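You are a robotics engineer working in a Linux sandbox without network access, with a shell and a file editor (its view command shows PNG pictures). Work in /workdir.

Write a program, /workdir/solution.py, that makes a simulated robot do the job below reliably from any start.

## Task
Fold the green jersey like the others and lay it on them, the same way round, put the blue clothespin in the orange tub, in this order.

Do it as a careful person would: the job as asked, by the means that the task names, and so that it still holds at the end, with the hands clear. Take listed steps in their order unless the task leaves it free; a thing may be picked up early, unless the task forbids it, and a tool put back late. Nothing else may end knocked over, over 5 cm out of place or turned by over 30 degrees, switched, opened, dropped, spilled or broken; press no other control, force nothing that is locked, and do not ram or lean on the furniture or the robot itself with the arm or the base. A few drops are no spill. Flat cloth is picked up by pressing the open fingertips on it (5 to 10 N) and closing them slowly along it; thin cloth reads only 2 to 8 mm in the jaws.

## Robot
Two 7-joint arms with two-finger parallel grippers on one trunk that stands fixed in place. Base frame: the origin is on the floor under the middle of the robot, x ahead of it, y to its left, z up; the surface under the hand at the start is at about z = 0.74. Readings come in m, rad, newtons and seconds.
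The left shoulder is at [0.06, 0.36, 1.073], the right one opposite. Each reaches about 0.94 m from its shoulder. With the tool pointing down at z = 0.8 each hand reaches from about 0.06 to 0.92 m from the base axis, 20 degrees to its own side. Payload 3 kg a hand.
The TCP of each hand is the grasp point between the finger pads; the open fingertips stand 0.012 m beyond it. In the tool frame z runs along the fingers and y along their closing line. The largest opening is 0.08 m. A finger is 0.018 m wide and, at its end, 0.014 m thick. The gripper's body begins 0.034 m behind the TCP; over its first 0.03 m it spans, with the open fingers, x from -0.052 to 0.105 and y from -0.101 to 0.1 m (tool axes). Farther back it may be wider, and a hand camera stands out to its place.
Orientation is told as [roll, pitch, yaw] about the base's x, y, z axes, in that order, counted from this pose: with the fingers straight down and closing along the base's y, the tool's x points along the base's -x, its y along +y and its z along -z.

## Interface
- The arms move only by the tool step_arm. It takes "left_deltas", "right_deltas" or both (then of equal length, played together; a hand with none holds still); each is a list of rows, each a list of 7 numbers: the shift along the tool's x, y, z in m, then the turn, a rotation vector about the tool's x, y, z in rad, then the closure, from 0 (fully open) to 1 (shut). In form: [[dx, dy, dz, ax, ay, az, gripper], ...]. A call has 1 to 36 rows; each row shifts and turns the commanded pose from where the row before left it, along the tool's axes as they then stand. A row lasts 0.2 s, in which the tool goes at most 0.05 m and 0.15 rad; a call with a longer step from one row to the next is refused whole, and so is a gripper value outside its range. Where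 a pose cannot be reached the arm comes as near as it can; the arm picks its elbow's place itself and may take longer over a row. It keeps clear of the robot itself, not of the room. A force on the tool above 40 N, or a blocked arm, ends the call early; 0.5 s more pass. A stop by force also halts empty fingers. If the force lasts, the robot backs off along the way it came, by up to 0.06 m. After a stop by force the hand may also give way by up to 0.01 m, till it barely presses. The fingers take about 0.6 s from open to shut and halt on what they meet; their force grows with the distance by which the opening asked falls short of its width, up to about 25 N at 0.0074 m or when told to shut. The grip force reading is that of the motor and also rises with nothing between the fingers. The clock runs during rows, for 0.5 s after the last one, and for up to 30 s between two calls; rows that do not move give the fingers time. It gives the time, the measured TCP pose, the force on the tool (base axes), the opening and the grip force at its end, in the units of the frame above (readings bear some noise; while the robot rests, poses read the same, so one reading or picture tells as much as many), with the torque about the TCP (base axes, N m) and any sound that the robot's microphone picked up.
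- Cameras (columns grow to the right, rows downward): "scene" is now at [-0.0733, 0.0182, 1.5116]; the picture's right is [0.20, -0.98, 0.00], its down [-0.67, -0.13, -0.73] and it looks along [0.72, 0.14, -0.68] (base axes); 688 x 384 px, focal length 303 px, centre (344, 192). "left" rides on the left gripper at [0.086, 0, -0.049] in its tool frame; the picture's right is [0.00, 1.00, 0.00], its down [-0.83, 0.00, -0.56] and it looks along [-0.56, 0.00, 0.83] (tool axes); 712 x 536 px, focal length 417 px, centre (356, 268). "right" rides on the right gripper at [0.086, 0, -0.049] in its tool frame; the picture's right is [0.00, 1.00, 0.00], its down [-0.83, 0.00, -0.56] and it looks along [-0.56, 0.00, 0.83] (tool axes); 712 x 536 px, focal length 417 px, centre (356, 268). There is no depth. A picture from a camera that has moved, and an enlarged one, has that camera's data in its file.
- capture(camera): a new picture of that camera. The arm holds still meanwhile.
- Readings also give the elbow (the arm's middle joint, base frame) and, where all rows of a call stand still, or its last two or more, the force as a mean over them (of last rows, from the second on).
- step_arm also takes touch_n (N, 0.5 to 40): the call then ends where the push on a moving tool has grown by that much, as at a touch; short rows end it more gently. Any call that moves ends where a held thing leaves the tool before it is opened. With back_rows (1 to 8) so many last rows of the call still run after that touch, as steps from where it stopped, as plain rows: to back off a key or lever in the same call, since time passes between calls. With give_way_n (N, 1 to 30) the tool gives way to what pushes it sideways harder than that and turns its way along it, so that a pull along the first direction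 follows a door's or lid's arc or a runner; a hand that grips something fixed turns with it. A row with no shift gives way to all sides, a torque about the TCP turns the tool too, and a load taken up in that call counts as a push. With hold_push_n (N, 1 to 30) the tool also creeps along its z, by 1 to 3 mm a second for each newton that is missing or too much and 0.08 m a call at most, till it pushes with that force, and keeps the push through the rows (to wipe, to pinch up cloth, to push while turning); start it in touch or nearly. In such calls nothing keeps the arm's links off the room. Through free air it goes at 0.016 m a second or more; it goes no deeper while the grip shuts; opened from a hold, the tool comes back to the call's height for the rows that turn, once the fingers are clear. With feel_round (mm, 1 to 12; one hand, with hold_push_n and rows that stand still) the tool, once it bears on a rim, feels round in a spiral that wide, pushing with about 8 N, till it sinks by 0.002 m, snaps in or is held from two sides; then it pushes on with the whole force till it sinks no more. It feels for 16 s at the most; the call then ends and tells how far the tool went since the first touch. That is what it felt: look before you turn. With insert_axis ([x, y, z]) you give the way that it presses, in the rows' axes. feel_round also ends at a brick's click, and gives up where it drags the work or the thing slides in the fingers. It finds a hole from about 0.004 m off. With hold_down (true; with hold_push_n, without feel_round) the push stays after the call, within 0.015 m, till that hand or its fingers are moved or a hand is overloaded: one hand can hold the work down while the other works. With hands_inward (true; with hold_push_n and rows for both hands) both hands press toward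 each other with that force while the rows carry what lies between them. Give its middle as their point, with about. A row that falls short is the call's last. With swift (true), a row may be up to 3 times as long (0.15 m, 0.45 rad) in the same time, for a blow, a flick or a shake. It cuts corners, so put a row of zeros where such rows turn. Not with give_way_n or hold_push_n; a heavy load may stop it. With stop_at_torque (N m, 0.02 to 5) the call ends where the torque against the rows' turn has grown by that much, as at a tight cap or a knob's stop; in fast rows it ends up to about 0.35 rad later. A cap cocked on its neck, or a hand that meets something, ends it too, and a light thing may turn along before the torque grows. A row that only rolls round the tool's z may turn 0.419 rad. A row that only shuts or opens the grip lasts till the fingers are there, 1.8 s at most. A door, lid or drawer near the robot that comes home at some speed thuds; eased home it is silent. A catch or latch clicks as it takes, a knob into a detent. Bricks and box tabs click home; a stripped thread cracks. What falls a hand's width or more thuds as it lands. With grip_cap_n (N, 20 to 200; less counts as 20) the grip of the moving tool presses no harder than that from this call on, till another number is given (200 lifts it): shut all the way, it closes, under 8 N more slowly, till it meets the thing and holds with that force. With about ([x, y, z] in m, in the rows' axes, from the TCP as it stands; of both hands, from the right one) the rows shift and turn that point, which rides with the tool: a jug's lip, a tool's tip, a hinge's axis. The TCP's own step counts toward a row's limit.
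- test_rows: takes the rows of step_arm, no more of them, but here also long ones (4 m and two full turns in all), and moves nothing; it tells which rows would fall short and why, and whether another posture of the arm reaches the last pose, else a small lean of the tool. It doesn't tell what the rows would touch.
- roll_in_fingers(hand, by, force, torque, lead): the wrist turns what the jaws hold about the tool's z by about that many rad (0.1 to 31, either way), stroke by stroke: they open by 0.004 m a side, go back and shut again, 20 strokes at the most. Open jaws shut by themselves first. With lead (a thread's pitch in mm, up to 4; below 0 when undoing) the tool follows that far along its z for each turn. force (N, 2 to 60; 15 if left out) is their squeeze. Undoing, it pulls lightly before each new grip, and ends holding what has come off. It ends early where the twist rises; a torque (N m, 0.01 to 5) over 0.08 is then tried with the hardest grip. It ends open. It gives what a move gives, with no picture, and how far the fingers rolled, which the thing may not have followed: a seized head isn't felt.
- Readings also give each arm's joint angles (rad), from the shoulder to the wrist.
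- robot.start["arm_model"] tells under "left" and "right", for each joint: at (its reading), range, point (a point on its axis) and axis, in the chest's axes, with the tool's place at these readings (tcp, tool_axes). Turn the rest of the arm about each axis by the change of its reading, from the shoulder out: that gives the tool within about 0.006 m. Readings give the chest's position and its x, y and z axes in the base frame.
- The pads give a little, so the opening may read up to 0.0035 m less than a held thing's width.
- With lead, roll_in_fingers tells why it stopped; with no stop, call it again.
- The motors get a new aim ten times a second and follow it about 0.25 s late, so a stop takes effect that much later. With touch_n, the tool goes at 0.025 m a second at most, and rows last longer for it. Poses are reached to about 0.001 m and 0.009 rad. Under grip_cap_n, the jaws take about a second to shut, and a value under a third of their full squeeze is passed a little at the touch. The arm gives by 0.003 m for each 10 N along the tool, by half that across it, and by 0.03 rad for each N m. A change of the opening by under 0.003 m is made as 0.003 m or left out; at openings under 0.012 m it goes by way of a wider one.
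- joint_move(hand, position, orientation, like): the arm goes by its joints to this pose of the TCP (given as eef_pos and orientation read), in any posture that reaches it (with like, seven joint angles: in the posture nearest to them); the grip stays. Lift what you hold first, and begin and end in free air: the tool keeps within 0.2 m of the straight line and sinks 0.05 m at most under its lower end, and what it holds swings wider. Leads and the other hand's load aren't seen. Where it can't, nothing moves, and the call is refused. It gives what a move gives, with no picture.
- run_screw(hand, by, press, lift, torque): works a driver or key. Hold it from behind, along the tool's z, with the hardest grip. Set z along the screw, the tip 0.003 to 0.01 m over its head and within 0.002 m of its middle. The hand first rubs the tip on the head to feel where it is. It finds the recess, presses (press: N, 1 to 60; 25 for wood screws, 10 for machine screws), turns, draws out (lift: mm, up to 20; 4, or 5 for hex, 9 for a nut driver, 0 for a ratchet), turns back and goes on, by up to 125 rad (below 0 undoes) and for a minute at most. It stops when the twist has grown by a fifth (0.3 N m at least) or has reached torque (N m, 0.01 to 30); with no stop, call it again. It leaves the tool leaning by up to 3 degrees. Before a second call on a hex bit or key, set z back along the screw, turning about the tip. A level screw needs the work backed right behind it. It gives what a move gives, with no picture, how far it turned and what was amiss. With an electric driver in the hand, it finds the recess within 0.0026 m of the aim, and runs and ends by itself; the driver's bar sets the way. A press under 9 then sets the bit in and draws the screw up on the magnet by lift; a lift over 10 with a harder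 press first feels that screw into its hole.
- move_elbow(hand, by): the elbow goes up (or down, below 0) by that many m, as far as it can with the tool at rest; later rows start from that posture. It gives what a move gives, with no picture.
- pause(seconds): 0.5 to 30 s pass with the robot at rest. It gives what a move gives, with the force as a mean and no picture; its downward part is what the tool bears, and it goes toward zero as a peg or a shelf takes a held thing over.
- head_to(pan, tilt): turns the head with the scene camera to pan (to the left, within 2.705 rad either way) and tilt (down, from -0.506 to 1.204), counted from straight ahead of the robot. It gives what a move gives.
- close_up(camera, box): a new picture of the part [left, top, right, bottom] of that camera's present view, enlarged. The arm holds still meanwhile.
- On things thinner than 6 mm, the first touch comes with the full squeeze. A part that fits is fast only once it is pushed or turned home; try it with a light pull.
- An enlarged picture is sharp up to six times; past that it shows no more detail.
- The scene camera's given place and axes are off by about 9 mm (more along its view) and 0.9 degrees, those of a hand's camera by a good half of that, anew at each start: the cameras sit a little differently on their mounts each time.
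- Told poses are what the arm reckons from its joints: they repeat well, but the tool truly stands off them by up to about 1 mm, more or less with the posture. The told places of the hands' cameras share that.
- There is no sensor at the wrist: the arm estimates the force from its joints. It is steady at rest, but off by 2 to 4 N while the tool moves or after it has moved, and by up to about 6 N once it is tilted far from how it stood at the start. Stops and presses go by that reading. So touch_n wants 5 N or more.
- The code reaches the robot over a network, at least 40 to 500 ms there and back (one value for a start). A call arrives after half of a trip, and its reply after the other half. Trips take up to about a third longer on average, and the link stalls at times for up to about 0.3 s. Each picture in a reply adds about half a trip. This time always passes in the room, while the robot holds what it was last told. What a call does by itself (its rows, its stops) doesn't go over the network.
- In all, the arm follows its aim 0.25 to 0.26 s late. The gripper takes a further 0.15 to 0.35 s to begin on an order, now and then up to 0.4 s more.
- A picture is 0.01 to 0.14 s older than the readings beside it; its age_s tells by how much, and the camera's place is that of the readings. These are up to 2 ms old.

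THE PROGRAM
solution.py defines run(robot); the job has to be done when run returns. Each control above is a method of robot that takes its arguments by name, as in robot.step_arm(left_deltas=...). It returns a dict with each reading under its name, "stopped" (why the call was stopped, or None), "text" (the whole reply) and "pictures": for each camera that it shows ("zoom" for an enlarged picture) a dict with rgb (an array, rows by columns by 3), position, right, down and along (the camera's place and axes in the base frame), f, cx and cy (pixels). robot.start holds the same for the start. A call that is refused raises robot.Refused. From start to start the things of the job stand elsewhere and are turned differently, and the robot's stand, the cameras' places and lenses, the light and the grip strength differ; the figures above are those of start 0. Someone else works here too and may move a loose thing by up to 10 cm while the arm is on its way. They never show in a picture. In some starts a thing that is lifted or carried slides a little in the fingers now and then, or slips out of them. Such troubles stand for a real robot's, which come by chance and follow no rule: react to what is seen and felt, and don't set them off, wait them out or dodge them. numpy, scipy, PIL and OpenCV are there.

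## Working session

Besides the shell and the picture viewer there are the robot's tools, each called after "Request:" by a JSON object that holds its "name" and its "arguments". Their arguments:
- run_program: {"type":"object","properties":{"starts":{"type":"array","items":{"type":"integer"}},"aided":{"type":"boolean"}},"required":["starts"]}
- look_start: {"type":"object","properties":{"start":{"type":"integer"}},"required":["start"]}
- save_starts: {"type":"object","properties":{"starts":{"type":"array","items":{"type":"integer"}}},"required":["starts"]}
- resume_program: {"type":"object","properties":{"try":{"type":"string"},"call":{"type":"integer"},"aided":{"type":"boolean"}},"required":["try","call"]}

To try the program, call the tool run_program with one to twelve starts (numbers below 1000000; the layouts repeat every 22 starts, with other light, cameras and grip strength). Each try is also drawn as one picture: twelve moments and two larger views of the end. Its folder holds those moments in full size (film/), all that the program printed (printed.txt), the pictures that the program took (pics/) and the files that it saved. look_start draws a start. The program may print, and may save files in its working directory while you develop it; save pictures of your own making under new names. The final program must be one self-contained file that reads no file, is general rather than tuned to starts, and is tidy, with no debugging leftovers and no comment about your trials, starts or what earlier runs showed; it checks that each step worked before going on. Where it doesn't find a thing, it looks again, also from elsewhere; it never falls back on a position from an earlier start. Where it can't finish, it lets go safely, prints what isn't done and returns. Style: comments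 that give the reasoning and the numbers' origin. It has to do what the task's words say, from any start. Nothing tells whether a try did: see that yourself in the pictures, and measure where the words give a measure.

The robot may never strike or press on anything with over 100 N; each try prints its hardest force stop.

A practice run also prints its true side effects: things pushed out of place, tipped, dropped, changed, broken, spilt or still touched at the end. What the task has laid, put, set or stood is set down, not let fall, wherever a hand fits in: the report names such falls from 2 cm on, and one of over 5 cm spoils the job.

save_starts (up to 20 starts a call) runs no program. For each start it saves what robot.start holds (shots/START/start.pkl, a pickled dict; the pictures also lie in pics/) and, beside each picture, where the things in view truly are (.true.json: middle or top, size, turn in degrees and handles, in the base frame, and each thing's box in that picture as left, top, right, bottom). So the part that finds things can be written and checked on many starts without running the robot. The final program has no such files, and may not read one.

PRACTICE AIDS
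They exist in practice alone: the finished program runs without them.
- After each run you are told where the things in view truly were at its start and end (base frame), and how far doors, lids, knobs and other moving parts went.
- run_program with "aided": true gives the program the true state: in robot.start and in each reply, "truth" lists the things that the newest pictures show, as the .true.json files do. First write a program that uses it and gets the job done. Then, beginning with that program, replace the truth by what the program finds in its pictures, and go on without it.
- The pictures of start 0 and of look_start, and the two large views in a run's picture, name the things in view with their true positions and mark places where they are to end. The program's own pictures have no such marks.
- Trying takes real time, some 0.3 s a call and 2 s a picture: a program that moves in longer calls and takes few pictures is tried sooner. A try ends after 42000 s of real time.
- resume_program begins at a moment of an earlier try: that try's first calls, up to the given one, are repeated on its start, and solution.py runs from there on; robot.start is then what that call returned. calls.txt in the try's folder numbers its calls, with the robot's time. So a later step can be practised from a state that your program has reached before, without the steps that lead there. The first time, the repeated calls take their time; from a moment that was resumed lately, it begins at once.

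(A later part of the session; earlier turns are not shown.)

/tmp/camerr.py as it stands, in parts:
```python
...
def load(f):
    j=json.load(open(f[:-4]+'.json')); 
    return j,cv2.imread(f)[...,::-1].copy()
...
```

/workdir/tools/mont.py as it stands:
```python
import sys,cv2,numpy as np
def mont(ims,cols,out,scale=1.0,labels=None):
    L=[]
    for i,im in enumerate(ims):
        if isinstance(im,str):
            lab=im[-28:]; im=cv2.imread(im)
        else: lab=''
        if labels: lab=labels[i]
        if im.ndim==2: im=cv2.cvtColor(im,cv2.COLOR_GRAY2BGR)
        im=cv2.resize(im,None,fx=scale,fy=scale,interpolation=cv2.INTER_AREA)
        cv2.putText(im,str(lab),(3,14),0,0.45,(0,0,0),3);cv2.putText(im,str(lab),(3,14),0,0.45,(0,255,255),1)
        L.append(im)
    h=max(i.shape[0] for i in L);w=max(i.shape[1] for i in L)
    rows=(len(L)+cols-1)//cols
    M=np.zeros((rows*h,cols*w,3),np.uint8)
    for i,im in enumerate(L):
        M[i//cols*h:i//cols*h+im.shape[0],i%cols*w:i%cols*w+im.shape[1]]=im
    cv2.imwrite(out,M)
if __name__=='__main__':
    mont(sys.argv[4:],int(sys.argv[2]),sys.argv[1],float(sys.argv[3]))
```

```bash
cd /workdir; cat src/p_arms.py src/p_dry.py src/c_dev.py; cat make.sh; ls runs | tail -30; sed -n 343,356p src/a_base.py
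```

```text
UP = 0.07
def run(robot):
    spy = Spy(robot); J = Job(spy); A = J.arms
    rows, at = A.rows, A.at
    def lifted(ways):
        A.at = at
        r, now = rows({h: [w if w.at is None else w._replace(at=np.add(w.at, [0, 0, UP])) for w in W] for h, W in ways.items()})
        A.at = low
        for g in now.values(): g[2] -= UP
        return r, now
    low = lambda h: at(h) - [0, 0, UP]
    A.rows, A.at = lifted, low
    A.holds = lambda h: A.asked[h] == 0
    A.gap = lambda h: max(0.006, A.readings[h + '_finger_gap'])
    jm = spy.joint_move
    spy.joint_move = lambda **k: jm(**dict(k, position=list(np.add(k['position'], [0, 0, UP]))))
    front, hem, width, wander, yaw = CASES[CASE[START]]
    log('CASE', front, hem, width, wander, yaw)
    J.front, J.hem, J.width, J.attempt = front, hem, width, 1
    J.pile = Frame((0.79, -0.6), -10, np.array([0.205, 0.23]))
    A.rest(); A.picture = lambda *a: None
    st = Frame((front + 0.012 + 0.103, hem), 90); w = width / 2
    O = polyline([[w, 0], [w, .46], COLLAR, NECK, mirrored(COLLAR), [-w, .46], [-w, 0], [w, 0]], 0.002)
    J.cloth = lambda *a: (st.world(O), None)
    J.hem_under_hands = lambda s, e: (wander, e)
    J.locate_pile = lambda: J.side_view(J.pile)
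    A.press = lambda h, f: A.at(h)[2]
    for step in range(2):
        try:
            if step == 0:
                y = max(hem + 0.1, front - 0.61) + 0.118
                b = Frame((st.origin[0] + wander * 0.7, y), -90 + yaw, np.array([width + 0.005, 0.235]))
                J.fold_in_half()
            else:
                J.side_view(b); J.fetch_pile(b)
                J.lay_on_pile(b, polyline([*b.corners(), b.corners()[0]], 0.002))
        except Setback:
            with suppress(Setback): A.move({h: [To(gap=0.04)] for h in HANDS}); A.part(); A.rest()
CASES = [(0.56, -0.24, 0.2, 0, 0), (0.56, -0.32, 0.2, 0.03, 0), (0.56, -0.32, 0.19, 0.03, -5), (0.57, -0.32, 0.2, 0.02, 5), (0.56, -0.32, 0.225, 0.03, 0), (0.56, -0.24, 0.19, -0.015, 0),
         (0.51, -0.24, 0.19, 0, 0), (0.51, -0.34, 0.19, 0.03, -5), (0.51, -0.12, 0.19, 0.03, 0), (0.51, -0.24, 0.225, 0.03, 5), (0.50, -0.24, 0.18, 0, 0), (0.56, -0.24, 0.18, 0.0, -8)]
CASE = {13 + 22 * i: i for i in range(12)}

def run(robot):
    spy = Spy(robot); J = Job(spy); A = J.arms; k = START // 22
    def long_rows(h, way):
        p, R, out = A.at(h), tool_axes(A.pose(h)), []
        for at, pose in way:
            R2 = tool_axes(pose); out.append(np.r_[R.T @ (np.array(at) - p), Rotation.from_matrix(R.T @ R2).as_rotvec(), 0.2].tolist()); p, R = np.array(at), R2
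        return out
    A.rest()
    xl, yl = [(0.775, -0.02), (0.795, -0.02), (0.74, -0.07)][k % 3]
    elbow = [0, 0, 0.15, -0.15][k // 3]
    twists = [(0, 45), (20, 70), (0, 30), (0, 30)][k // 3]
    A.move({'left': [To([xl - 0.03, yl + 0.02, 0.98], posture(-180))], 'right': [To([xl - 0.18, yl - 0.25, 0.93], posture(0))]})
    if elbow:
        with suppress(robot.Refused): A.readings = spy.move_elbow(hand='left', by=elbow)
    log('CASE', xl, yl, elbow, np.array(A.readings['left_elbow']))
    for twist in twists:
        L = next((p for p in [posture(-180 - twist, t, -twist) for t in range(0, 37, 3)] if in_reach('left', [xl, yl, TABLE], p)), None)
        if L is None: continue
        for name, R in (('30', posture(0, 30)), ('40', posture(0, 40)), ('30/+25', posture(25, 30)), ('40/+25', posture(25, 40)), ('30/-20', posture(-20, 30))):
            lo, hi, why = 0.10, 0.228, ''
            for _ in range(5):
                s = (lo + hi) / 2
                r = robot.test_rows(left_deltas=long_rows('left', [([xl, yl, 0.98], L), ([xl, yl, 0.98], L), ([xl, yl, 0.79], L), ([xl, yl, 0.755], L)]),
                                    right_deltas=long_rows('right', [([xl - s, yl - 0.1, 0.87], R), ([xl - s, yl, 0.82], R), ([xl - s, yl, 0.79], R), ([xl - s, yl, 0.755], R)]))
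                if 'short' in r['text'] and 'would' in r['text'] and 'row' in r['text'] and 'meet' in r['text']: lo, why = s, r['text']
                else: hi, ok = s, r['text']
            log('SEP', 'twist', twist, 'tilt', round(np.hypot(*L[1:])), 'right', name, 'min sep', round(hi, 3))
        log('TEXT', why[:300].replace('\n', ' '), '|||', ok[:200].replace('\n', ' '))


# ============================================================================ development only
import os, time, traceback, re
LOG = open('log.txt', 'w')
def log(*a):
    print(*[np.round(x, 3).tolist() if isinstance(x, (np.ndarray, float, np.floating)) else x for x in a], file=LOG, flush=True)
Frame.__repr__ = lambda s: f'F({s.origin[0]:.3f},{s.origin[1]:.3f} {s.yaw:.1f}' + ('' if s.size is None else f' {s.size[0]:.3f}x{s.size[1]:.3f}') + ')'
class Spy:
    def __init__(s, r): s.r, s.start, s.Refused, s.n, s.truth = r, r.start, r.Refused, 0, {}; s.note(r.start)
    def note(s, r):
        for t in r.get('truth') or []: s.truth[t['name']] = t
    def __getattr__(s, name):
        def call(**k):
            t = time.time(); s.n += 1; r = getattr(s.r, name)(**k); s.note(r)
            who = [f.name for f in traceback.extract_stack() if f.name not in ('call', 'move', 'run', '<module>', 'wrapped', 'picture', '<lambda>', '<listcomp>')][-2:]
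            msg = f'#{s.n} {"/".join(who)} {name if name != "step_arm" else ""} {k.get("camera", "")} real {time.time() - t:.0f} t {r.get("t")}'
            if name == 'step_arm':
                for h in HANDS:
                    if h + '_deltas' in k: msg += f' | {h[0]} n{len(k[h + "_deltas"])} {r[h + "_eef_pos"]} F{r[h + "_force"]} gap {r[h + "_finger_gap"]} q{np.round(r[h + "_joint angles"], 1).tolist()}'
                extra = [l[:230] for l in r['text'].split('\n') if l and not l.startswith(('t:', 'left_', 'right_', 'chest', 'head', 'left joints', 'right joints'))]
                if r['stopped'] or extra: msg += f' !! {r["stopped"]} {extra}'
            log(msg); return r
        return call
def spied(owner, name, show=lambda r: r):
    f = getattr(owner, name) if owner else globals()[name]
    def wrapped(*a, **k):
        r = f(*a, **k); log('  ', name, show(r)); return r
    setattr(owner, name, wrapped) if owner else globals().__setitem__(name, wrapped)
for n in ('find_pile', 'find_thing', 'match', 'squared'): spied(None, n)
spied(None, 'table_edge', lambda r: r and round(r, 3))
spied(Job, 'parking'); spied(Job, 'hem_under_hands', lambda r: np.array(r))
spied(Job, 'strip', lambda r: (r[0], [np.round(crossings(r[1], 1, v), 3).tolist() for v in (0.03, 0.24, 0.42)], round(r[1][:, 1].max(), 3)))
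_low = Job.lowest_corner
def _lowest(self, *a):
    r = _low(self, *a); J = self.robot.truth.get('green soccer jersey')
    log('   lowest', r[0], 'breadth', r[1], 'true', min(J['own_corners'], key=lambda c: c[2]) if J else None); return r
Job.lowest_corner = _lowest
_cloth = Job.cloth; COUNT = [0]
def _save(self, pictures, z=TABLE + 0.005):
    img = redraw(pictures[0], np.ascontiguousarray(pictures[0]['rgb']), z)
    if len(pictures) == 2:
        c = int((MAP_CORNER[1] - (pictures[0]['position'][1] + pictures[1]['position'][1]) / 2) / CELL)
        img[:, c:] = redraw(pictures[1], np.ascontiguousarray(pictures[1]['rgb']), z)[:, c:]
    who = [f.name for f in traceback.extract_stack() if f.name not in ('_save', 'from_above', 'wrapped')][-1]
    COUNT[0] += 1
    try: r = _cloth(self, pictures, z); y = (r[0][:, 1].min() + r[0][:, 1].max()) / 2
    except Setback: r = None; y = 0
    c = int(np.clip((MAP_CORNER[1] - y) / CELL - 150, 0, 700))
    cv2.imwrite(f'top{COUNT[0]:02d}_{who}.png', img[60:320, c:c + 300, ::-1])
    J = self.robot.truth.get('green soccer jersey')
    if J: log('   J', {k: J[k] for k in ('own_corners', 'neck', 'top_z', 'lies_open')})
    if r is None: raise Setback('the jersey is not where it should be')
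    return r
Job.cloth = _save
_init = Setback.__init__
def _said(self, *a): log('SETBACK', *a); Exception.__init__(self, *a)
Setback.__init__ = _said
START = int(re.findall(r'\d+', os.getcwd())[-1])
_run = run
def run(robot):
    spy = Spy(robot)
    try: _run(spy)
    except Exception: log(traceback.format_exc()); raise
    log('end', {k: (t.get('centre'), t.get('yaw')) for k, t in spy.truth.items() if 'centre' in t})
#!/bin/sh
# make.sh [extra files]: solution.py = core (+ development parts)
cd /workdir/src && cat a_base.py b_job.py "$@" > /workdir/solution.py && python3 -m py_compile /workdir/solution.py && wc -l /workdir/solution.py
026_start394
026_start395
027_start397
027_start399
027_start401
027_start404
027_start406
027_start408
027_start409
027_start410
027_start412
027_start413
027_start414
027_start416
028_start414
029_start414
030_start414
031_start414
032_start418
032_start420
032_start422
032_start424
032_start425
032_start427
032_start429
032_start431
032_start432
032_start434
032_start436
032_start438
        they have to be quite shut or wide open."""
        self.move({hand: [To(gap=gap), To([*start, z + 0.05], pose), To([*start, z], rows=2),
                          To([*end, z], rows=5), To([*end, z + 0.05], rows=2)]
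                   for hand, (start, end, z) in strokes.items()})

    def picture(self, camera, box=None):
        if box is None:
            picture = self.robot.capture(camera=camera)['pictures'][camera]
        else:
            picture = self.robot.close_up(camera=camera, box=box)['pictures']['zoom']
        return corrected(picture, self.camera_errors.get(camera, np.zeros(6)))

    def look(self, hand, xy, yaw, height=0.31):
        """A picture of a place on the table. The camera sees from straight under itself forward,
```

```bash
cd /workdir; for s in 420 424 425 432 434 438; do echo "== $s"; cat runs/032_start$s/printed.txt | cut -c1-200; wc -l runs/032_start$s/calls.txt; done; tail -45 runs/032_start420/calls.txt | cut -c1-220; ls runs/032_start420 runs/032_start420/film; ls runs/032_start420/pics | tail -12
```

```text
== 420
Attempt 1 at the fold: the right hand fell short of its aim.
Attempt 2 at the fold: the left hand fell short of its aim.
Attempt 3 at the fold: the left hand fell short of its aim.
Attempt 4 at the fold: the left hand fell short of its aim.
Attempt 5 at the fold: the left hand fell short of its aim.
Attempt 6 at the fold: the left hand fell short of its aim.
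Not done: fold the jersey and lay it on the pile (the jersey did not come out neat).
Not done: put the tub back (the left hand fell short of its aim).
Not done: the jersey, and the clothespin, which comes after it.
Not done: clear the hands (the left hand fell short of its aim).
128 runs/032_start420/calls.txt
== 424
Attempt 1 at the fold: the right hand fell short of its aim.
Attempt 2 at the fold: the left hand fell short of its aim.
Attempt 3 at the fold: the left hand fell short of its aim.
Attempt 4 at the fold: the left hand fell short of its aim.
Attempt 5 at the fold: the left hand fell short of its aim.
Attempt 6 at the fold: the left hand fell short of its aim.
Not done: fold the jersey and lay it on the pile (the jersey did not come out neat).
Not done: put the tub back (the left hand fell short of its aim).
Not done: the jersey, and the clothespin, which comes after it.
Not done: clear the hands (the left hand fell short of its aim).
127 runs/032_start424/calls.txt
== 425
Attempt 1 at the fold: the right hand fell short of its aim.
Attempt 2 at the fold: the left hand fell short of its aim.
Attempt 3 at the fold: the left hand fell short of its aim.
Attempt 4 at the fold: the left hand fell short of its aim.
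Attempt 5 at the fold: the left hand fell short of its aim.
Attempt 6 at the fold: the left hand fell short of its aim.
Not done: fold the jersey and lay it on the pile (the jersey did not come out neat).
Not done: put the tub back (the left hand fell short of its aim).
Not done: the jersey, and the clothespin, which comes after it.
Not done: clear the hands (the left hand fell short of its aim).
128 runs/032_start425/calls.txt
== 432
Attempt 1 at the fold: a move was stopped: stopped in row 5 (right hand): the force on the tool passed its limit at 40 N (the readings are from after the stop); the commanded pose is now the measured 
Attempt 2 at the fold: the right hand fell short of its aim.
Attempt 3 at the fold: cuff and hem corner are in the wrong hands.
560 runs/032_start432/calls.txt
== 434
Not done: make room (the blue clothespin was not seen clearly).
Not done: the jersey, and the clothespin, which comes after it.
59 runs/032_start434/calls.txt
== 438
Attempt 1 at the fold: the hanging corner could not be caught.
249 runs/032_start438/calls.txt
84 186.6 s step_arm
85 191.9 s step_arm
86 194.3 s step_arm
87 198.2 s step_arm
88 200.4 s step_arm
89 200.9 s capture
90 201.5 s capture
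91 204.9 s step_arm
92 208.1 s step_arm
93 210.9 s step_arm
94 218.2 s step_arm
95 219.9 s step_arm
96 224.1 s step_arm
97 224.6 s capture
98 227.8 s step_arm
99 230.2 s step_arm
100 232.2 s step_arm
101 235.2 s step_arm
102 236.5 s step_arm
103 238.5 s step_arm
104 240.9 s step_arm
105 242.6 s step_arm
106 243.8 s step_arm
107 245.5 s step_arm
108 246.9 s step_arm
109 248.0 s step_arm
110 249.7 s step_arm
111 251.1 s step_arm
112 252.2 s step_arm
113 253.8 s step_arm
114 255.2 s step_arm
115 256.3 s step_arm
116 258.8 s step_arm
117 260.1 s step_arm
118 261.3 s step_arm
119 262.6 s step_arm
120 264.0 s step_arm
121 265.6 s step_arm
122 266.9 s step_arm
123 268.1 s step_arm
124 269.6 s step_arm
125 271.0 s step_arm
126 272.2 s step_arm
127 273.8 s step_arm
128 275.1 s step_arm
runs/032_start420:
calls.txt
film
film.png
pics
printed.txt
solution.py

runs/032_start420/film:
00_0s.png
01_21s.png
02_39s.png
03_59s.png
04_75s.png
05_90s.png
06_111s.png
07_135s.png
08_165s.png
09_198s.png
10_237s.png
11_275s.png
094_right.json
094_right.png
103_left.json
103_left.png
104_right.json
104_right.png
114_left.json
114_left.png
115_right.json
115_right.png
124_right.json
124_right.png
```

```bash
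cd /workdir; python3 tools/mont.py /tmp/m1.png 3 0.6 runs/032_start420/film/10_237s.png runs/032_start420/film/11_275s.png runs/032_start424/film/11_*.png runs/032_start424/film/10_*.png runs/032_start425/film/10_*.png runs/032_start425/film/11_*.png; grep -n "fold_in_half\|release\|rest" runs/026_start395/log.txt | sed -n 1,80p | cut -c1-330 | grep -A8 -B3 fold_in_half | head -50
```

```text
(no output)
```

View /tmp/m1.png

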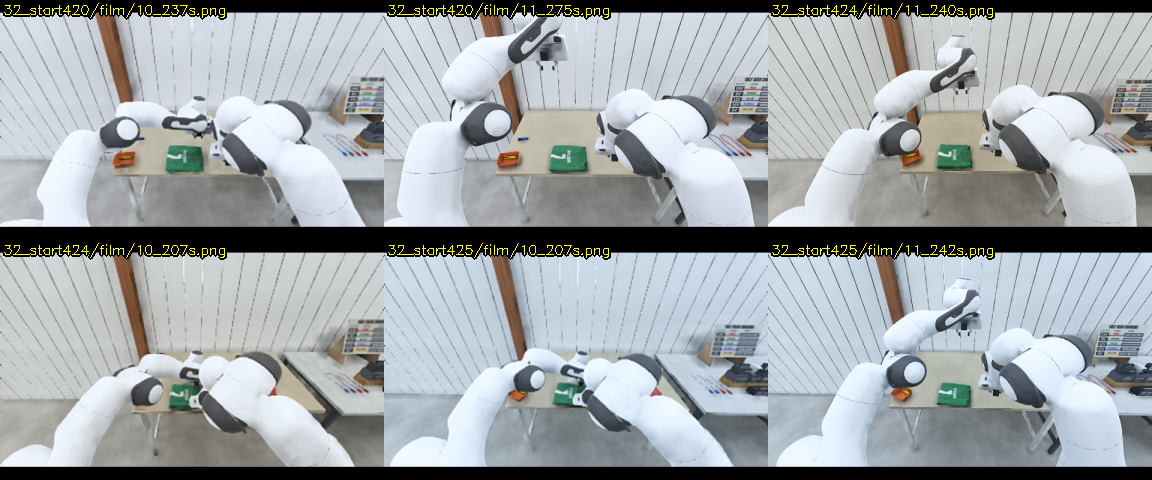

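```bash
cd /workdir; ls runs/*/log.txt | tail -40 | tr '\n' ' '; echo; f=$(ls runs/026*/log.txt | head -1); grep -n "" $f | sed -n '/take_shoulders/,/fetch_pile\|drag_pile/p' | cut -c1-330 | head -40
```

```text
runs/025_start101/log.txt runs/025_start123/log.txt runs/025_start13/log.txt runs/025_start145/log.txt runs/025_start167/log.txt runs/025_start189/log.txt runs/025_start211/log.txt runs/025_start233/log.txt runs/025_start255/log.txt runs/025_start35/log.txt runs/025_start57/log.txt runs/025_start79/log.txt runs/026_start374/log.txt runs/026_start376/log.txt runs/026_start378/log.txt runs/026_start380/log.txt runs/026_start381/log.txt runs/026_start383/log.txt runs/026_start385/log.txt runs/026_start387/log.txt runs/026_start388/log.txt runs/026_start389/log.txt runs/026_start394/log.txt runs/026_start395/log.txt runs/027_start397/log.txt runs/027_start399/log.txt runs/027_start401/log.txt runs/027_start404/log.txt runs/027_start406/log.txt runs/027_start408/log.txt runs/027_start409/log.txt runs/027_start410/log.txt runs/027_start412/log.txt runs/027_start413/log.txt runs/027_start414/log.txt runs/027_start416/log.txt runs/028_start414/log.txt runs/029_start414/log.txt runs/030_start414/log.txt runs/031_start414/log.txt 
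129:#93 fold_in_half/take_shoulders   real 8 t 165.9 | l n11 [0.7098, 0.3065, 0.98] F[1.4, 0.8, -0.1] gap 0.04 q[-0.1, 0.4, 0.2, 1.8, -0.1, 1.0, -3.0] | r n11 [0.5454, -0.1512, 0.9302] F[0.3, 0.8, 0.4] gap 0.0397 q[0.6, 0.1, -0.2, 2.3, 0.0, 0.7, -2.7]
130:#94 fold_in_half/take_shoulders   real 7 t 168.7 | r n11 [0.5434, 0.3061, 0.7801] F[0.6, 0.4, 0.5] gap 0.0397 q[1.2, 1.2, -0.3, 1.2, -0.4, 0.4, -2.0]
131:#95 take_shoulders/pinch   real 45 t 171.1 | l n9 [0.7105, 0.3052, 0.7559] F[-0.7, 1.4, 9.7] gap 0.04 q[-0.1, 0.8, 0.2, 1.8, -0.2, 0.6, -2.9] | r n9 [0.5456, 0.3073, 0.7588] F[0.0, 0.0, 5.9] gap 0.0397 q[1.2, 1.2, -0.3, 1.1, -0.4, 0.4, -1.9]
132:#96 take_shoulders/pinch   real 245 t 178.8 | l n3 [0.7112, 0.3051, 0.7559] F[-1.7, 0.9, 9.2] gap 0.0022 q[-0.1, 0.8, 0.2, 1.8, -0.2, 0.6, -2.9] | r n3 [0.5459, 0.3063, 0.7584] F[1.7, 0.2, 6.1] gap 0.0019 q[1.2, 1.2, -0.3, 1.1, -0.4, 0.4, -1.9]
133:#97 fold_in_half/take_shoulders   real 45 t 180.1 | l n4 [0.7095, 0.2976, 0.8195] F[0.9, 0.8, -0.3] gap 0.0022 q[-0.1, 0.7, 0.2, 1.8, -0.2, 0.7, -2.9] | r n4 [0.5457, 0.2982, 0.8202] F[-0.6, -0.1, -1.1] gap 0.0019 q[1.2, 1.1, -0.3, 1.3, -0.4, 0.4, -2.0]
134:#98 fold_in_half/through   real 139 t 184.5 | l n15 [0.7087, 0.0983, 0.9056] F[0.2, 1.3, -1.2] gap 0.0022 q[0.2, 0.7, 0.3, 1.6, -0.2, 0.9, -2.6] | r n15 [0.544, 0.099, 0.9053] F[-0.2, 0.7, 0.1] gap 0.0019 q[1.5, 0.6, -0.7, 2.0, -0.7, 0.4, -1.6]
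135:#99 fold_in_half/hem_under_hands capture right real 4 t None
136:   hem_under_hands [0.002, 0.12]
137:#100 fold_in_half/through   real 110 t 187.3 | l n10 [0.7101, 0.0114, 0.7753] F[1.7, 0.2, -0.6] gap 0.0022 q[0.3, 1.0, 0.3, 1.3, -0.3, 0.9, -2.5] | r n10 [0.5461, 0.0119, 0.7754] F[0.5, 2.0, 0.3] gap 0.0019 q[1.4, 0.8, -0.7, 2.1, -0.7, 0.1, -1.5]
138:#101 fold_in_half/release   real 79 t 189.3 | r n5 [0.5461, -0.0434, 0.7829] F[0.5, 1.5, -1.2] gap 0.0301 q[1.4, 0.8, -0.9, 2.2, -0.8, -0.1, -1.5]
139:#102 fold_and_lay/fold_in_half   real 53 t 190.8 | r n4 [0.5054, -0.1532, 0.8226] F[-0.7, 1.3, 0.8] gap 0.0301 q[1.0, 0.4, -0.6, 2.5, -0.6, 0.3, -1.9]
140:#103 fold_in_half/release   real 72 t 192.8 | l n5 [0.7097, -0.0438, 0.8345] F[2.5, 1.3, -0.9] gap 0.0301 q[0.4, 1.0, 0.3, 1.1, -0.3, 1.0, -2.5]
141:#104 fold_and_lay/fold_in_half   real 8 t 195.1 | l n5 [0.7104, 0.1386, 0.981] F[0.9, 1.2, -0.8] gap 0.0301 q[0.1, 0.5, 0.3, 1.6, -0.2, 1.1, -2.7] | r n5 [0.5969, -0.2103, 0.9999] F[-1.5, 1.3, 0.6] gap 0.0301 q[0.7, 0.1, -0.4, 2.1, 0.1, 0.9, -2.4]
142:#105 fold_in_half/rest   real 14 t 201.0 | l n23 [0.55, 0.4015, 1.1702] F[1.6, 0.2, -1.7] gap 0.0797 q[-0.1, -0.2, 0.0, 2.1, 0.0, 1.3, -0.1]
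143:#106 side_view/look   real 11 t 205.4 | r n19 [0.5343, 0.0903, 1.0482] F[-0.4, -0.7, -1.3] gap 0.0774 q[1.1, 0.4, -0.4, 1.7, 0.2, 1.2, 0.7]
144:#107 side_view/look capture right real 2 t None
145:   J {'own_corners': [[0.662, -0.031, 0.757], [0.583, -0.032, 0.757], [0.573, 0.08, 0.749], [0.583, 0.071, 0.765]], 'neck': [0.626, -0.018, 0.747], 'top_z': 0.776, 'lies_open': 0.28}
146:   squared F(0.626,0.082 -92.0 0.209x0.237)
147:BUNDLE F(0.626,0.082 -92.0 0.209x0.237) [0.201, 0.226] out 0.004 corner 0.01
148:#108 side_view/look   real 9 t 208.9 | r n14 [0.8188, -0.354, 1.0496] F[-0.3, 0.8, -0.1] gap 0.0774 q[0.2, 0.8, -0.3, 1.0, 0.2, 1.4, -2.0]
149:#109 side_view/look capture right real 2 t None
150:   squared F(0.789,-0.263 20.4 0.202x0.227)
151:   find_pile F(0.789,-0.263 20.4 0.202x0.227)
152:#110 fetch_pile/drag_pile   real 11 t 213.4 | r n19 [0.7909, -0.2627, 0.7992] F[-0.1, 0.9, -0.5] gap 0.0774 q[0.5, 1.0, -0.5, 1.3, 0.5, 0.9, -0.3]
```

```bash
cd /workdir; python3 - <<'E'
import pickle, glob, numpy as np
f=sorted(glob.glob('shots/*/start.pkl'))[0]
s=pickle.load(open(f,'rb'))
print(f, s.keys())
import json
print(json.dumps(s['arm_model']['right'], default=lambda x: np.round(x,4).tolist())[:2500])
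E
ls tools; sed -n 1,60p tools/fake.py
```

```text
shots/0/start.pkl dict_keys(['stopped', 'text', 't', 'left_eef_pos', 'left_orientation', 'left_force', 'left_torque', 'left_finger_gap', 'left_grasp_force', 'left_joint angles', 'left_elbow', 'right_eef_pos', 'right_orientation', 'right_force', 'right_torque', 'right_finger_gap', 'right_grasp_force', 'right_joint angles', 'right_elbow', 'chest position', 'chest axes', 'head pan, tilt', 'pictures', 'arm_model'])
{"at": [0.35849, 0.23876, 0.07034, 1.88129, -0.01955, 1.02206, 0.43703], "range": [[-2.86234, 2.86234], [-1.72788, 1.72788], [-2.86234, 2.86234], [0.10472, 3.03687], [-2.86234, 2.86234], [-0.57596, 3.12414], [-3.64774, 2.07694]], "point": [[0.06, -0.36, 0.0], [0.06, -0.36, 0.0], [0.13, -0.3338, 0.307], [0.2028, -0.3003, 0.2876], [0.5394, -0.1449, 0.1577], [0.5394, -0.1449, 0.1577], [0.6191, -0.1077, 0.0507]], "axis": [[0.0, 0.0, 1.0], [-0.3508, 0.9365, 0.0], [0.2215, 0.083, 0.9716], [-0.4138, 0.9102, 0.0166], [0.7731, 0.361, -0.5215], [-0.4232, 0.9061, -0.0001], [0.0001, 0.0, -1.0]], "slides": [false, false, false, false, false, false, false], "tcp": [0.6191, -0.1077, -0.0493], "tool_axes": [[-1.0, 0.0001, -0.0001], [0.0001, 1.0, 0.0], [0.0001, 0.0, -1.0]]}
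ed.py
ends.py
fake.py
hangs.py
lg.py
mont.py
peek.py
pic.py
pics.py
seq.py
sum.sh
tops.py
topv.py
"""Stand-in robot: perfect kinematics, flat pictures; the jersey's shape is set per stage. usage: fake.py layout..."""
import sys,glob,json,pickle,os,traceback; sys.path.insert(0,'/workdir')
import lib, numpy as np, cv2
from scipy.spatial.transform import Rotation as Rot
src=open('/workdir/src/a_base.py').read()+open('/workdir/src/b_job.py').read()+''.join(open('/workdir/src/'+f).read() for f in os.environ.get('X','').split())
A=np.array
def layout(n,G):
    T={}
    for f in glob.glob(f'/workdir/shots/{n}/pics/*.true.json')+glob.glob(f'/workdir/shots/{n}/*.true.json'):
        t=json.load(open(f)); t=t if isinstance(t,list) else t.get('things',t)
        for x in t: T[x['name']]=x
    st=pickle.load(open(f'/workdir/shots/{n}/start.pkl','rb'))
    known={3:(.754,-.469,16),8:(.75,-.65,19),10:(.785,-.642,28),11:(.84,-.36,-16),12:(.80,-.632,-2),13:(.843,-.747,-30),14:(.788,-.604,-8),20:(.793,-.696,-14)}
    P=[v for k,v in T.items() if 'folded red' in k]
    if P: pile=(*P[0]['centre'][:2],P[0]['yaw']+90)
    elif n in known: pile=known[n]
    else:
        p=G['find_pile'](st['pictures']['scene']); 
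        if p is None:
            o=G['outlines'](G['footprint'](st['pictures']['scene'],'red',0.775))[0]; r=G['rectangle'](o); pile=(*r.origin,G['wrap'](r.yaw,0,90))
        else: pile=(*p.origin,p.yaw)
    return st,T,pile
class Fake:
    class Refused(Exception): pass
    def __init__(s,n,G):
        s.G=G; st,T,pile=layout(n,G); F=G['Frame']; s.start=st
        s.J=A(T['green soccer jersey']['centre'][:2]); s.front=s.J[0]-0.227
        s.pile=F(pile[:2],pile[2],A([.205,.23])); s.tub=F(T['orange tub']['centre'][:2],T['orange tub']['yaw'],A([.1,.125])); s.pin=F(T['blue clothespin']['centre'][:2],T['blue clothespin']['yaw'],A([.018,.076]))
        s.p={h:A(st[h+'_eef_pos']) for h in('left','right')}; s.R={h:lib.rmat(st[h+'_orientation']) for h in s.p}; s.g={h:0.08 for h in s.p}
        s.kin={h:lib.Kin(st['arm_model'][h]) for h in s.p}; s.q={h:A(st[h+'_joint angles']) for h in s.p}
        s.pan,s.tilt=st['head pan, tilt']; s.held={}; s.t=0; s.hang=False; s.hangs=0; s.notes=[]; s.green=[s.J+[[-.05,.137],[-.12,0],[-.1,-.11],[.1,-.1],[.11,.04]]]; s.gz=0.75; s.white=[]
    def read(s,**k):
        r={'stopped':None,'text':'','t':s.t}
        for h in s.p:
            r[h+'_eef_pos']=s.p[h].tolist(); r[h+'_orientation']=Rot.from_matrix(s.R[h]@lib.R0).as_euler('xyz').tolist(); r[h+'_finger_gap']=s.g[h]; r[h+'_force']=[0,0,0]; r[h+'_joint angles']=s.q[h].tolist()
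        r.update(k); return r
    def who(s): return '/'.join([f.name for f in traceback.extract_stack() if f.filename=='<string>' and f.name not in('move','run','<lambda>')][-2:])
    def step_arm(s,**k):
        n=0; bad={}
        drag=s.who().endswith('drag_pile') and s.p['right'][2]<0.83 and len(k.get('right_deltas',[]))>3 and abs((s.R['right']@A(k['right_deltas'][0][:3]))[2])<1e-4
        if drag: s.held['right']=s.pile
        hs=[h for h in s.p if h+'_deltas' in k]; assert len({len(k[h+'_deltas']) for h in hs})==1
        n=len(k[hs[0]+'_deltas']); assert 1<=n<=36
        for i in range(n):
            for h in hs:
                r=A(k[h+'_deltas'][i]); assert np.isfinite(r).all() and np.linalg.norm(r[:3])<=0.05 and np.linalg.norm(r[3:6])<=0.15 and 0<=r[6]<=1,r
                d=s.R[h]@r[:3]; s.p[h]=s.p[h]+d; turn=s.R[h]@lib.rv2m(r[3:6])@s.R[h].T; s.R[h]=Rot.from_matrix(turn@s.R[h]).as_matrix()
                if h in s.held:
                    o=s.held[h]; new=s.p[h][:2]+(turn@np.r_[o.origin+d[:2]-s.p[h][:2],0])[:2]; o.__init__(new,o.yaw+np.degrees(lib.m2rv(turn)[2]),o.size)
                g=0.08*(1-r[6])
                if g<0.001:
                    if s.g[h]>0.02:
                        for o in(s.pin,s.tub):
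                            if o.clearance(s.p[h][:2])<0.004 and s.p[h][2]<0.8: s.held[h]=o; break
                    g=0.015 if s.held.get(h) is s.pin else 0.006
                elif not drag: s.held.pop(h,None)
                s.g[h]=g
                if not os.environ.get('NOIK'):
                    s.q[h],e,er,_=s.kin[h].ik(s.p[h],s.R[h],s.q[h],14)
                    if e>0.008 or er>0.05: s.q[h],e,er,_=s.kin[h].ik(s.p[h],s.R[h],s.q[h],40)
```

```bash
cd /workdir; cat tools/ed.py; cat src/g_dev.py; for f in runs/026*/log.txt runs/027*/log.txt; do grep -h "fold_in_half/release\|fold_and_lay/fold_in_half" $f | grep -o "r n[0-9]* [^F]*F[^q]*q[^]]*]" | sed 's/F\[.*gap [0-9.]*//' | tr '\n' '|' | cut -c1-230; echo; done | grep -v '^$'
```

```text
import re
def sub(path, old, new):
    s = open(path).read(); assert s.count(old) == 1, (s.count(old), old); open(path, 'w').write(s.replace(old, new))
def method(path, name, new):
    s = open(path).read()
    m = re.search(r'^    def %s\(.*?(?=^    def |^    @|^    # -----|^\S)' % name, s, re.S | re.M); assert m, name
    tail = '\n\n' if s[m.end()] != ' ' else '\n'
    open(path, 'w').write(s[:m.start()] + (new.strip('\n') + '\n' + tail if new else '') + s[m.end():])
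A, B = '/workdir/src/a_base.py', '/workdir/src/b_job.py'

# ---- extra logs and pictures
_require = require
def require(ok, msg):
    if 'crooked' in msg:
        import sys
        log('FLAWS', msg, np.array(sys._getframe(1).f_locals['flaws']))
    _require(ok, msg)
def snap(self, xy=None):
    xy = (self.arms.at('right')[:2] + self.arms.at('left')[:2]) / 2 if xy is None else xy
    self.robot.head_to(pan=float(np.arctan2(xy[1], xy[0] + 0.07)), tilt=0.68)
    self.arms.picture('scene', [214, 102, 474, 272])
def truth(self, tag):
    T = getattr(self.robot, 'truth', {}); J = T.get('green soccer jersey', {})
    log('PILE', tag, self.pile, [(k[7:11], t['centre'], t['yaw'] + 90) for k, t in T.items() if 'folded' in k], 'green', J.get('centre'), J.get('size'), J.get('top_z'))
_folded = Job.folded
def _fold(self, guess, z):
    r = _folded(self, guess, z); laid, o = r
    more = 'out', laid.clearance(o).max(), 'corner', max(distance(o, c).min() for c in laid.corners())
    if z > 0.77: log('LAID', self.pile.local(laid.origin), wrap(laid.yaw - self.pile.yaw), laid.size, self.pile.size, *more); truth(self, 'laid'); snap(self, self.pile.origin)
    else: log('BUNDLE', laid, self.pile.size, *more)
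    return r
Job.folded = _fold

_catch = Job.catch_corner
def _caught(self, upper, lower):
    r = _catch(self, upper, lower); J = self.robot.truth.get('green soccer jersey', {})
    log('CATCH', lower, r, 'gap', self.arms.gap(lower) * 1000, 'lower, upper', [(lambda d: ("hem" if np.argmin(d) < 2 else "cuff", round(float(min(d)), 2)))([distance(c, self.arms.at(h)) for c in J.get("own_corners", [[0, 0, 0]])[:4]]) for h in (lower, upper)]); return r
Job.catch_corner = _caught
r n5 [0.5461, -0.0434, 0.7829]  q[1.4, 0.8, -0.9, 2.2, -0.8, -0.1, -1.5]|r n4 [0.5054, -0.1532, 0.8226]  q[1.0, 0.4, -0.6, 2.5, -0.6, 0.3, -1.9]|r n5 [0.5969, -0.2103, 0.9999]  q[0.7, 0.1, -0.4, 2.1, 0.1, 0.9, -2.4]|
r n5 [0.5652, -0.0818, 0.784]  q[1.2, 0.8, -0.8, 2.1, -1.4, -0.0, -1.0]|r n4 [0.5238, -0.1911, 0.8241]  q[0.8, 0.3, -0.4, 2.5, -0.8, 0.3, -1.9]|r n5 [0.613, -0.248, 0.9997]  q[0.4, 0.1, -0.2, 2.1, 0.0, 0.9, -2.4]|
r n5 [0.5488, -0.0932, 0.7823]  q[1.5, 0.9, -1.0, 2.3, -0.9, -0.2, -1.4]|r n4 [0.5094, -0.2028, 0.8223]  q[0.9, 0.3, -0.6, 2.5, -0.8, 0.2, -1.9]|r n5 [0.6019, -0.2613, 1.0004]  q[0.5, 0.1, -0.4, 2.1, 0.0, 0.9, -2.5]|
r n5 [0.5511, -0.0919, 0.7831]  q[1.4, 0.9, -1.0, 2.2, -1.4, -0.2, -0.9]|r n4 [0.5112, -0.2015, 0.8223]  q[0.8, 0.3, -0.5, 2.5, -0.8, 0.3, -1.9]|r n5 [0.6093, -0.2598, 0.9994]  q[0.5, 0.1, -0.3, 2.1, 0.0, 0.9, -2.5]|
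r n5 [0.5452, -0.0864, 0.7832]  q[1.5, 0.9, -1.0, 2.2, -1.1, -0.2, -1.2]|r n4 [0.5051, -0.1966, 0.823]  q[0.9, 0.3, -0.5, 2.5, -0.8, 0.3, -1.9]|r n5 [0.5969, -0.2552, 1.0007]  q[0.5, 0.1, -0.3, 2.2, 0.0, 0.9, -2.5]|
r n5 [0.5458, -0.086, 0.7827]  q[1.5, 0.9, -1.0, 2.3, -1.0, -0.2, -1.2]|r n4 [0.5059, -0.1961, 0.8235]  q[0.9, 0.3, -0.5, 2.5, -0.8, 0.2, -1.9]|r n5 [0.6031, -0.2551, 1.0]  q[0.5, 0.1, -0.3, 2.1, 0.0, 0.9, -2.5]|
r n5 [0.5557, -0.0815, 0.7831]  q[1.4, 0.9, -0.9, 2.3, -0.9, -0.2, -1.2]|r n4 [0.5156, -0.1919, 0.8235]  q[0.8, 0.3, -0.5, 2.5, -0.8, 0.3, -1.9]|r n6 [0.6219, -0.2636, 1.0006]  q[0.5, 0.1, -0.3, 2.1, 0.0, 0.9, -2.5]|
r n5 [0.5286, -0.098, 0.7825]  q[1.6, 0.9, -1.1, 2.3, -1.0, -0.3, -1.2]|r n4 [0.4884, -0.208, 0.8231]  q[1.0, 0.3, -0.6, 2.6, -0.9, 0.2, -1.8]|r n5 [0.5877, -0.267, 1.0006]  q[0.6, 0.1, -0.4, 2.2, 0.0, 0.9, -2.5]|
r n5 [0.5947, -0.049, 0.7827]  q[1.2, 0.8, -0.7, 2.1, -1.1, 0.0, -1.3]|r n4 [0.5545, -0.1582, 0.8236]  q[0.7, 0.4, -0.3, 2.3, -0.7, 0.4, -2.0]|r n5 [0.6452, -0.2169, 0.9998]  q[0.4, 0.2, -0.1, 2.0, 0.0, 0.9, -2.4]|
r n5 [0.5323, -0.0811, 0.7829]  q[1.3, 0.7, -0.8, 2.2, -1.6, 0.0, -0.8]|r n4 [0.4907, -0.1913, 0.8229]  q[0.9, 0.3, -0.5, 2.5, -0.9, 0.3, -1.8]|r n5 [0.5729, -0.2479, 0.9991]  q[0.6, 0.0, -0.4, 2.2, 0.0, 0.9, -2.4]|
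r n5 [0.583, -0.0585, 0.7823]  q[1.3, 0.8, -0.8, 2.2, -0.7, -0.1, -1.6]|r n4 [0.5431, -0.1688, 0.823]  q[0.9, 0.4, -0.5, 2.4, -0.6, 0.3, -2.0]|r n5 [0.6375, -0.2276, 0.9992]  q[0.5, 0.2, -0.3, 2.0, 0.1, 0.9, -2.4]|
r n5 [0.5517, -0.0874, 0.783]  q[1.3, 0.8, -0.9, 2.1, -1.6, -0.1, -0.8]|r n4 [0.5112, -0.1968, 0.8232]  q[0.8, 0.3, -0.5, 2.5, -0.8, 0.3, -1.9]|r n5 [0.6062, -0.2545, 0.9998]  q[0.5, 0.1, -0.3, 2.1, 0.0, 0.9, -2.5]|
r n5 [0.5547, -0.0899, 0.7822]  q[0.9, 0.6, -0.4, 2.1, -1.7, 0.2, -0.9]|r n4 [0.5147, -0.1999, 0.8223]  q[0.6, 0.3, -0.3, 2.5, -0.9, 0.3, -1.8]|r n5 [0.6145, -0.2622, 1.0001]  q[0.3, 0.1, -0.1, 2.1, 0.0, 0.9, -2.5]|
r n5 [0.5429, -0.0878, 0.7828]  q[1.1, 0.6, -0.6, 2.2, -1.7, 0.1, -0.8]|r n4 [0.5028, -0.1991, 0.8232]  q[0.8, 0.3, -0.5, 2.5, -0.9, 0.3, -1.8]|r n5 [0.6019, -0.2538, 0.9998]  q[0.5, 0.1, -0.3, 2.1, 0.0, 0.9, -2.5]|
```

```bash
cd /workdir; ls runs/032_start434/pics | grep png | tr '\n' ' '; cat runs/032_start434/calls.txt | tr '\n' ';' | sed 's/step_arm/m/g'; P=runs/032_start434/pics; python3 tools/mont.py /tmp/m2.png 4 0.45 $(ls $P/*.png | tail -12)
```

```text
000_left.png 000_right.png 000_scene.png 003_zoom.png 006_zoom.png 008_right.png 011_right.png 015_left.png 017_left.png 028_left.png 031_left.png 033_left.png 035_left.png 047_left.png 050_left.png 053_left.png 056_left.png 064_zoom.png 066_left.png 077_left.png 1 2.2 s m;2 3.7 s head_to;3 4.2 s close_up;4 6.0 s head_to;5 6.5 s close_up;6 9.9 s m;7 10.4 s capture;8 12.9 s m;9 13.3 s capture;10 17.8 s m;11 21.1 s m;12 21.6 s capture;13 23.8 s m;14 24.3 s capture;15 26.6 s m;16 29.2 s m;17 32.3 s m;18 35.9 s m;19 37.7 s m;20 39.6 s m;21 41.3 s m;22 41.8 s capture;23 46.6 s m;24 47.1 s capture;25 48.7 s m;26 49.2 s capture;27 50.7 s m;28 51.1 s capture;29 53.4 s m;30 55.9 s m;31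 59.0 s m;32 62.4 s m;33 64.1 s m;34 66.3 s m;35 71.6 s m;36 72.0 s capture;37 77.6 s m;38 78.1 s capture;39 83.7 s m;40 84.1 s capture;41 89.7 s m;42 90.2 s capture;43 93.9 s m;44 96.0 s m;45 99.6 s m;46 101.6 s joint_move;47 103.0 s head_to;48 103.5 s close_up;49 106.0 s m;50 106.5 s capture;51 108.6 s m;52 111.2 s m;53 116.0 s m;54 119.5 s m;55 121.3 s m;56 123.3 s m;57 124.8 s m;58 125.3 s capture;59 129.1 s m;
```

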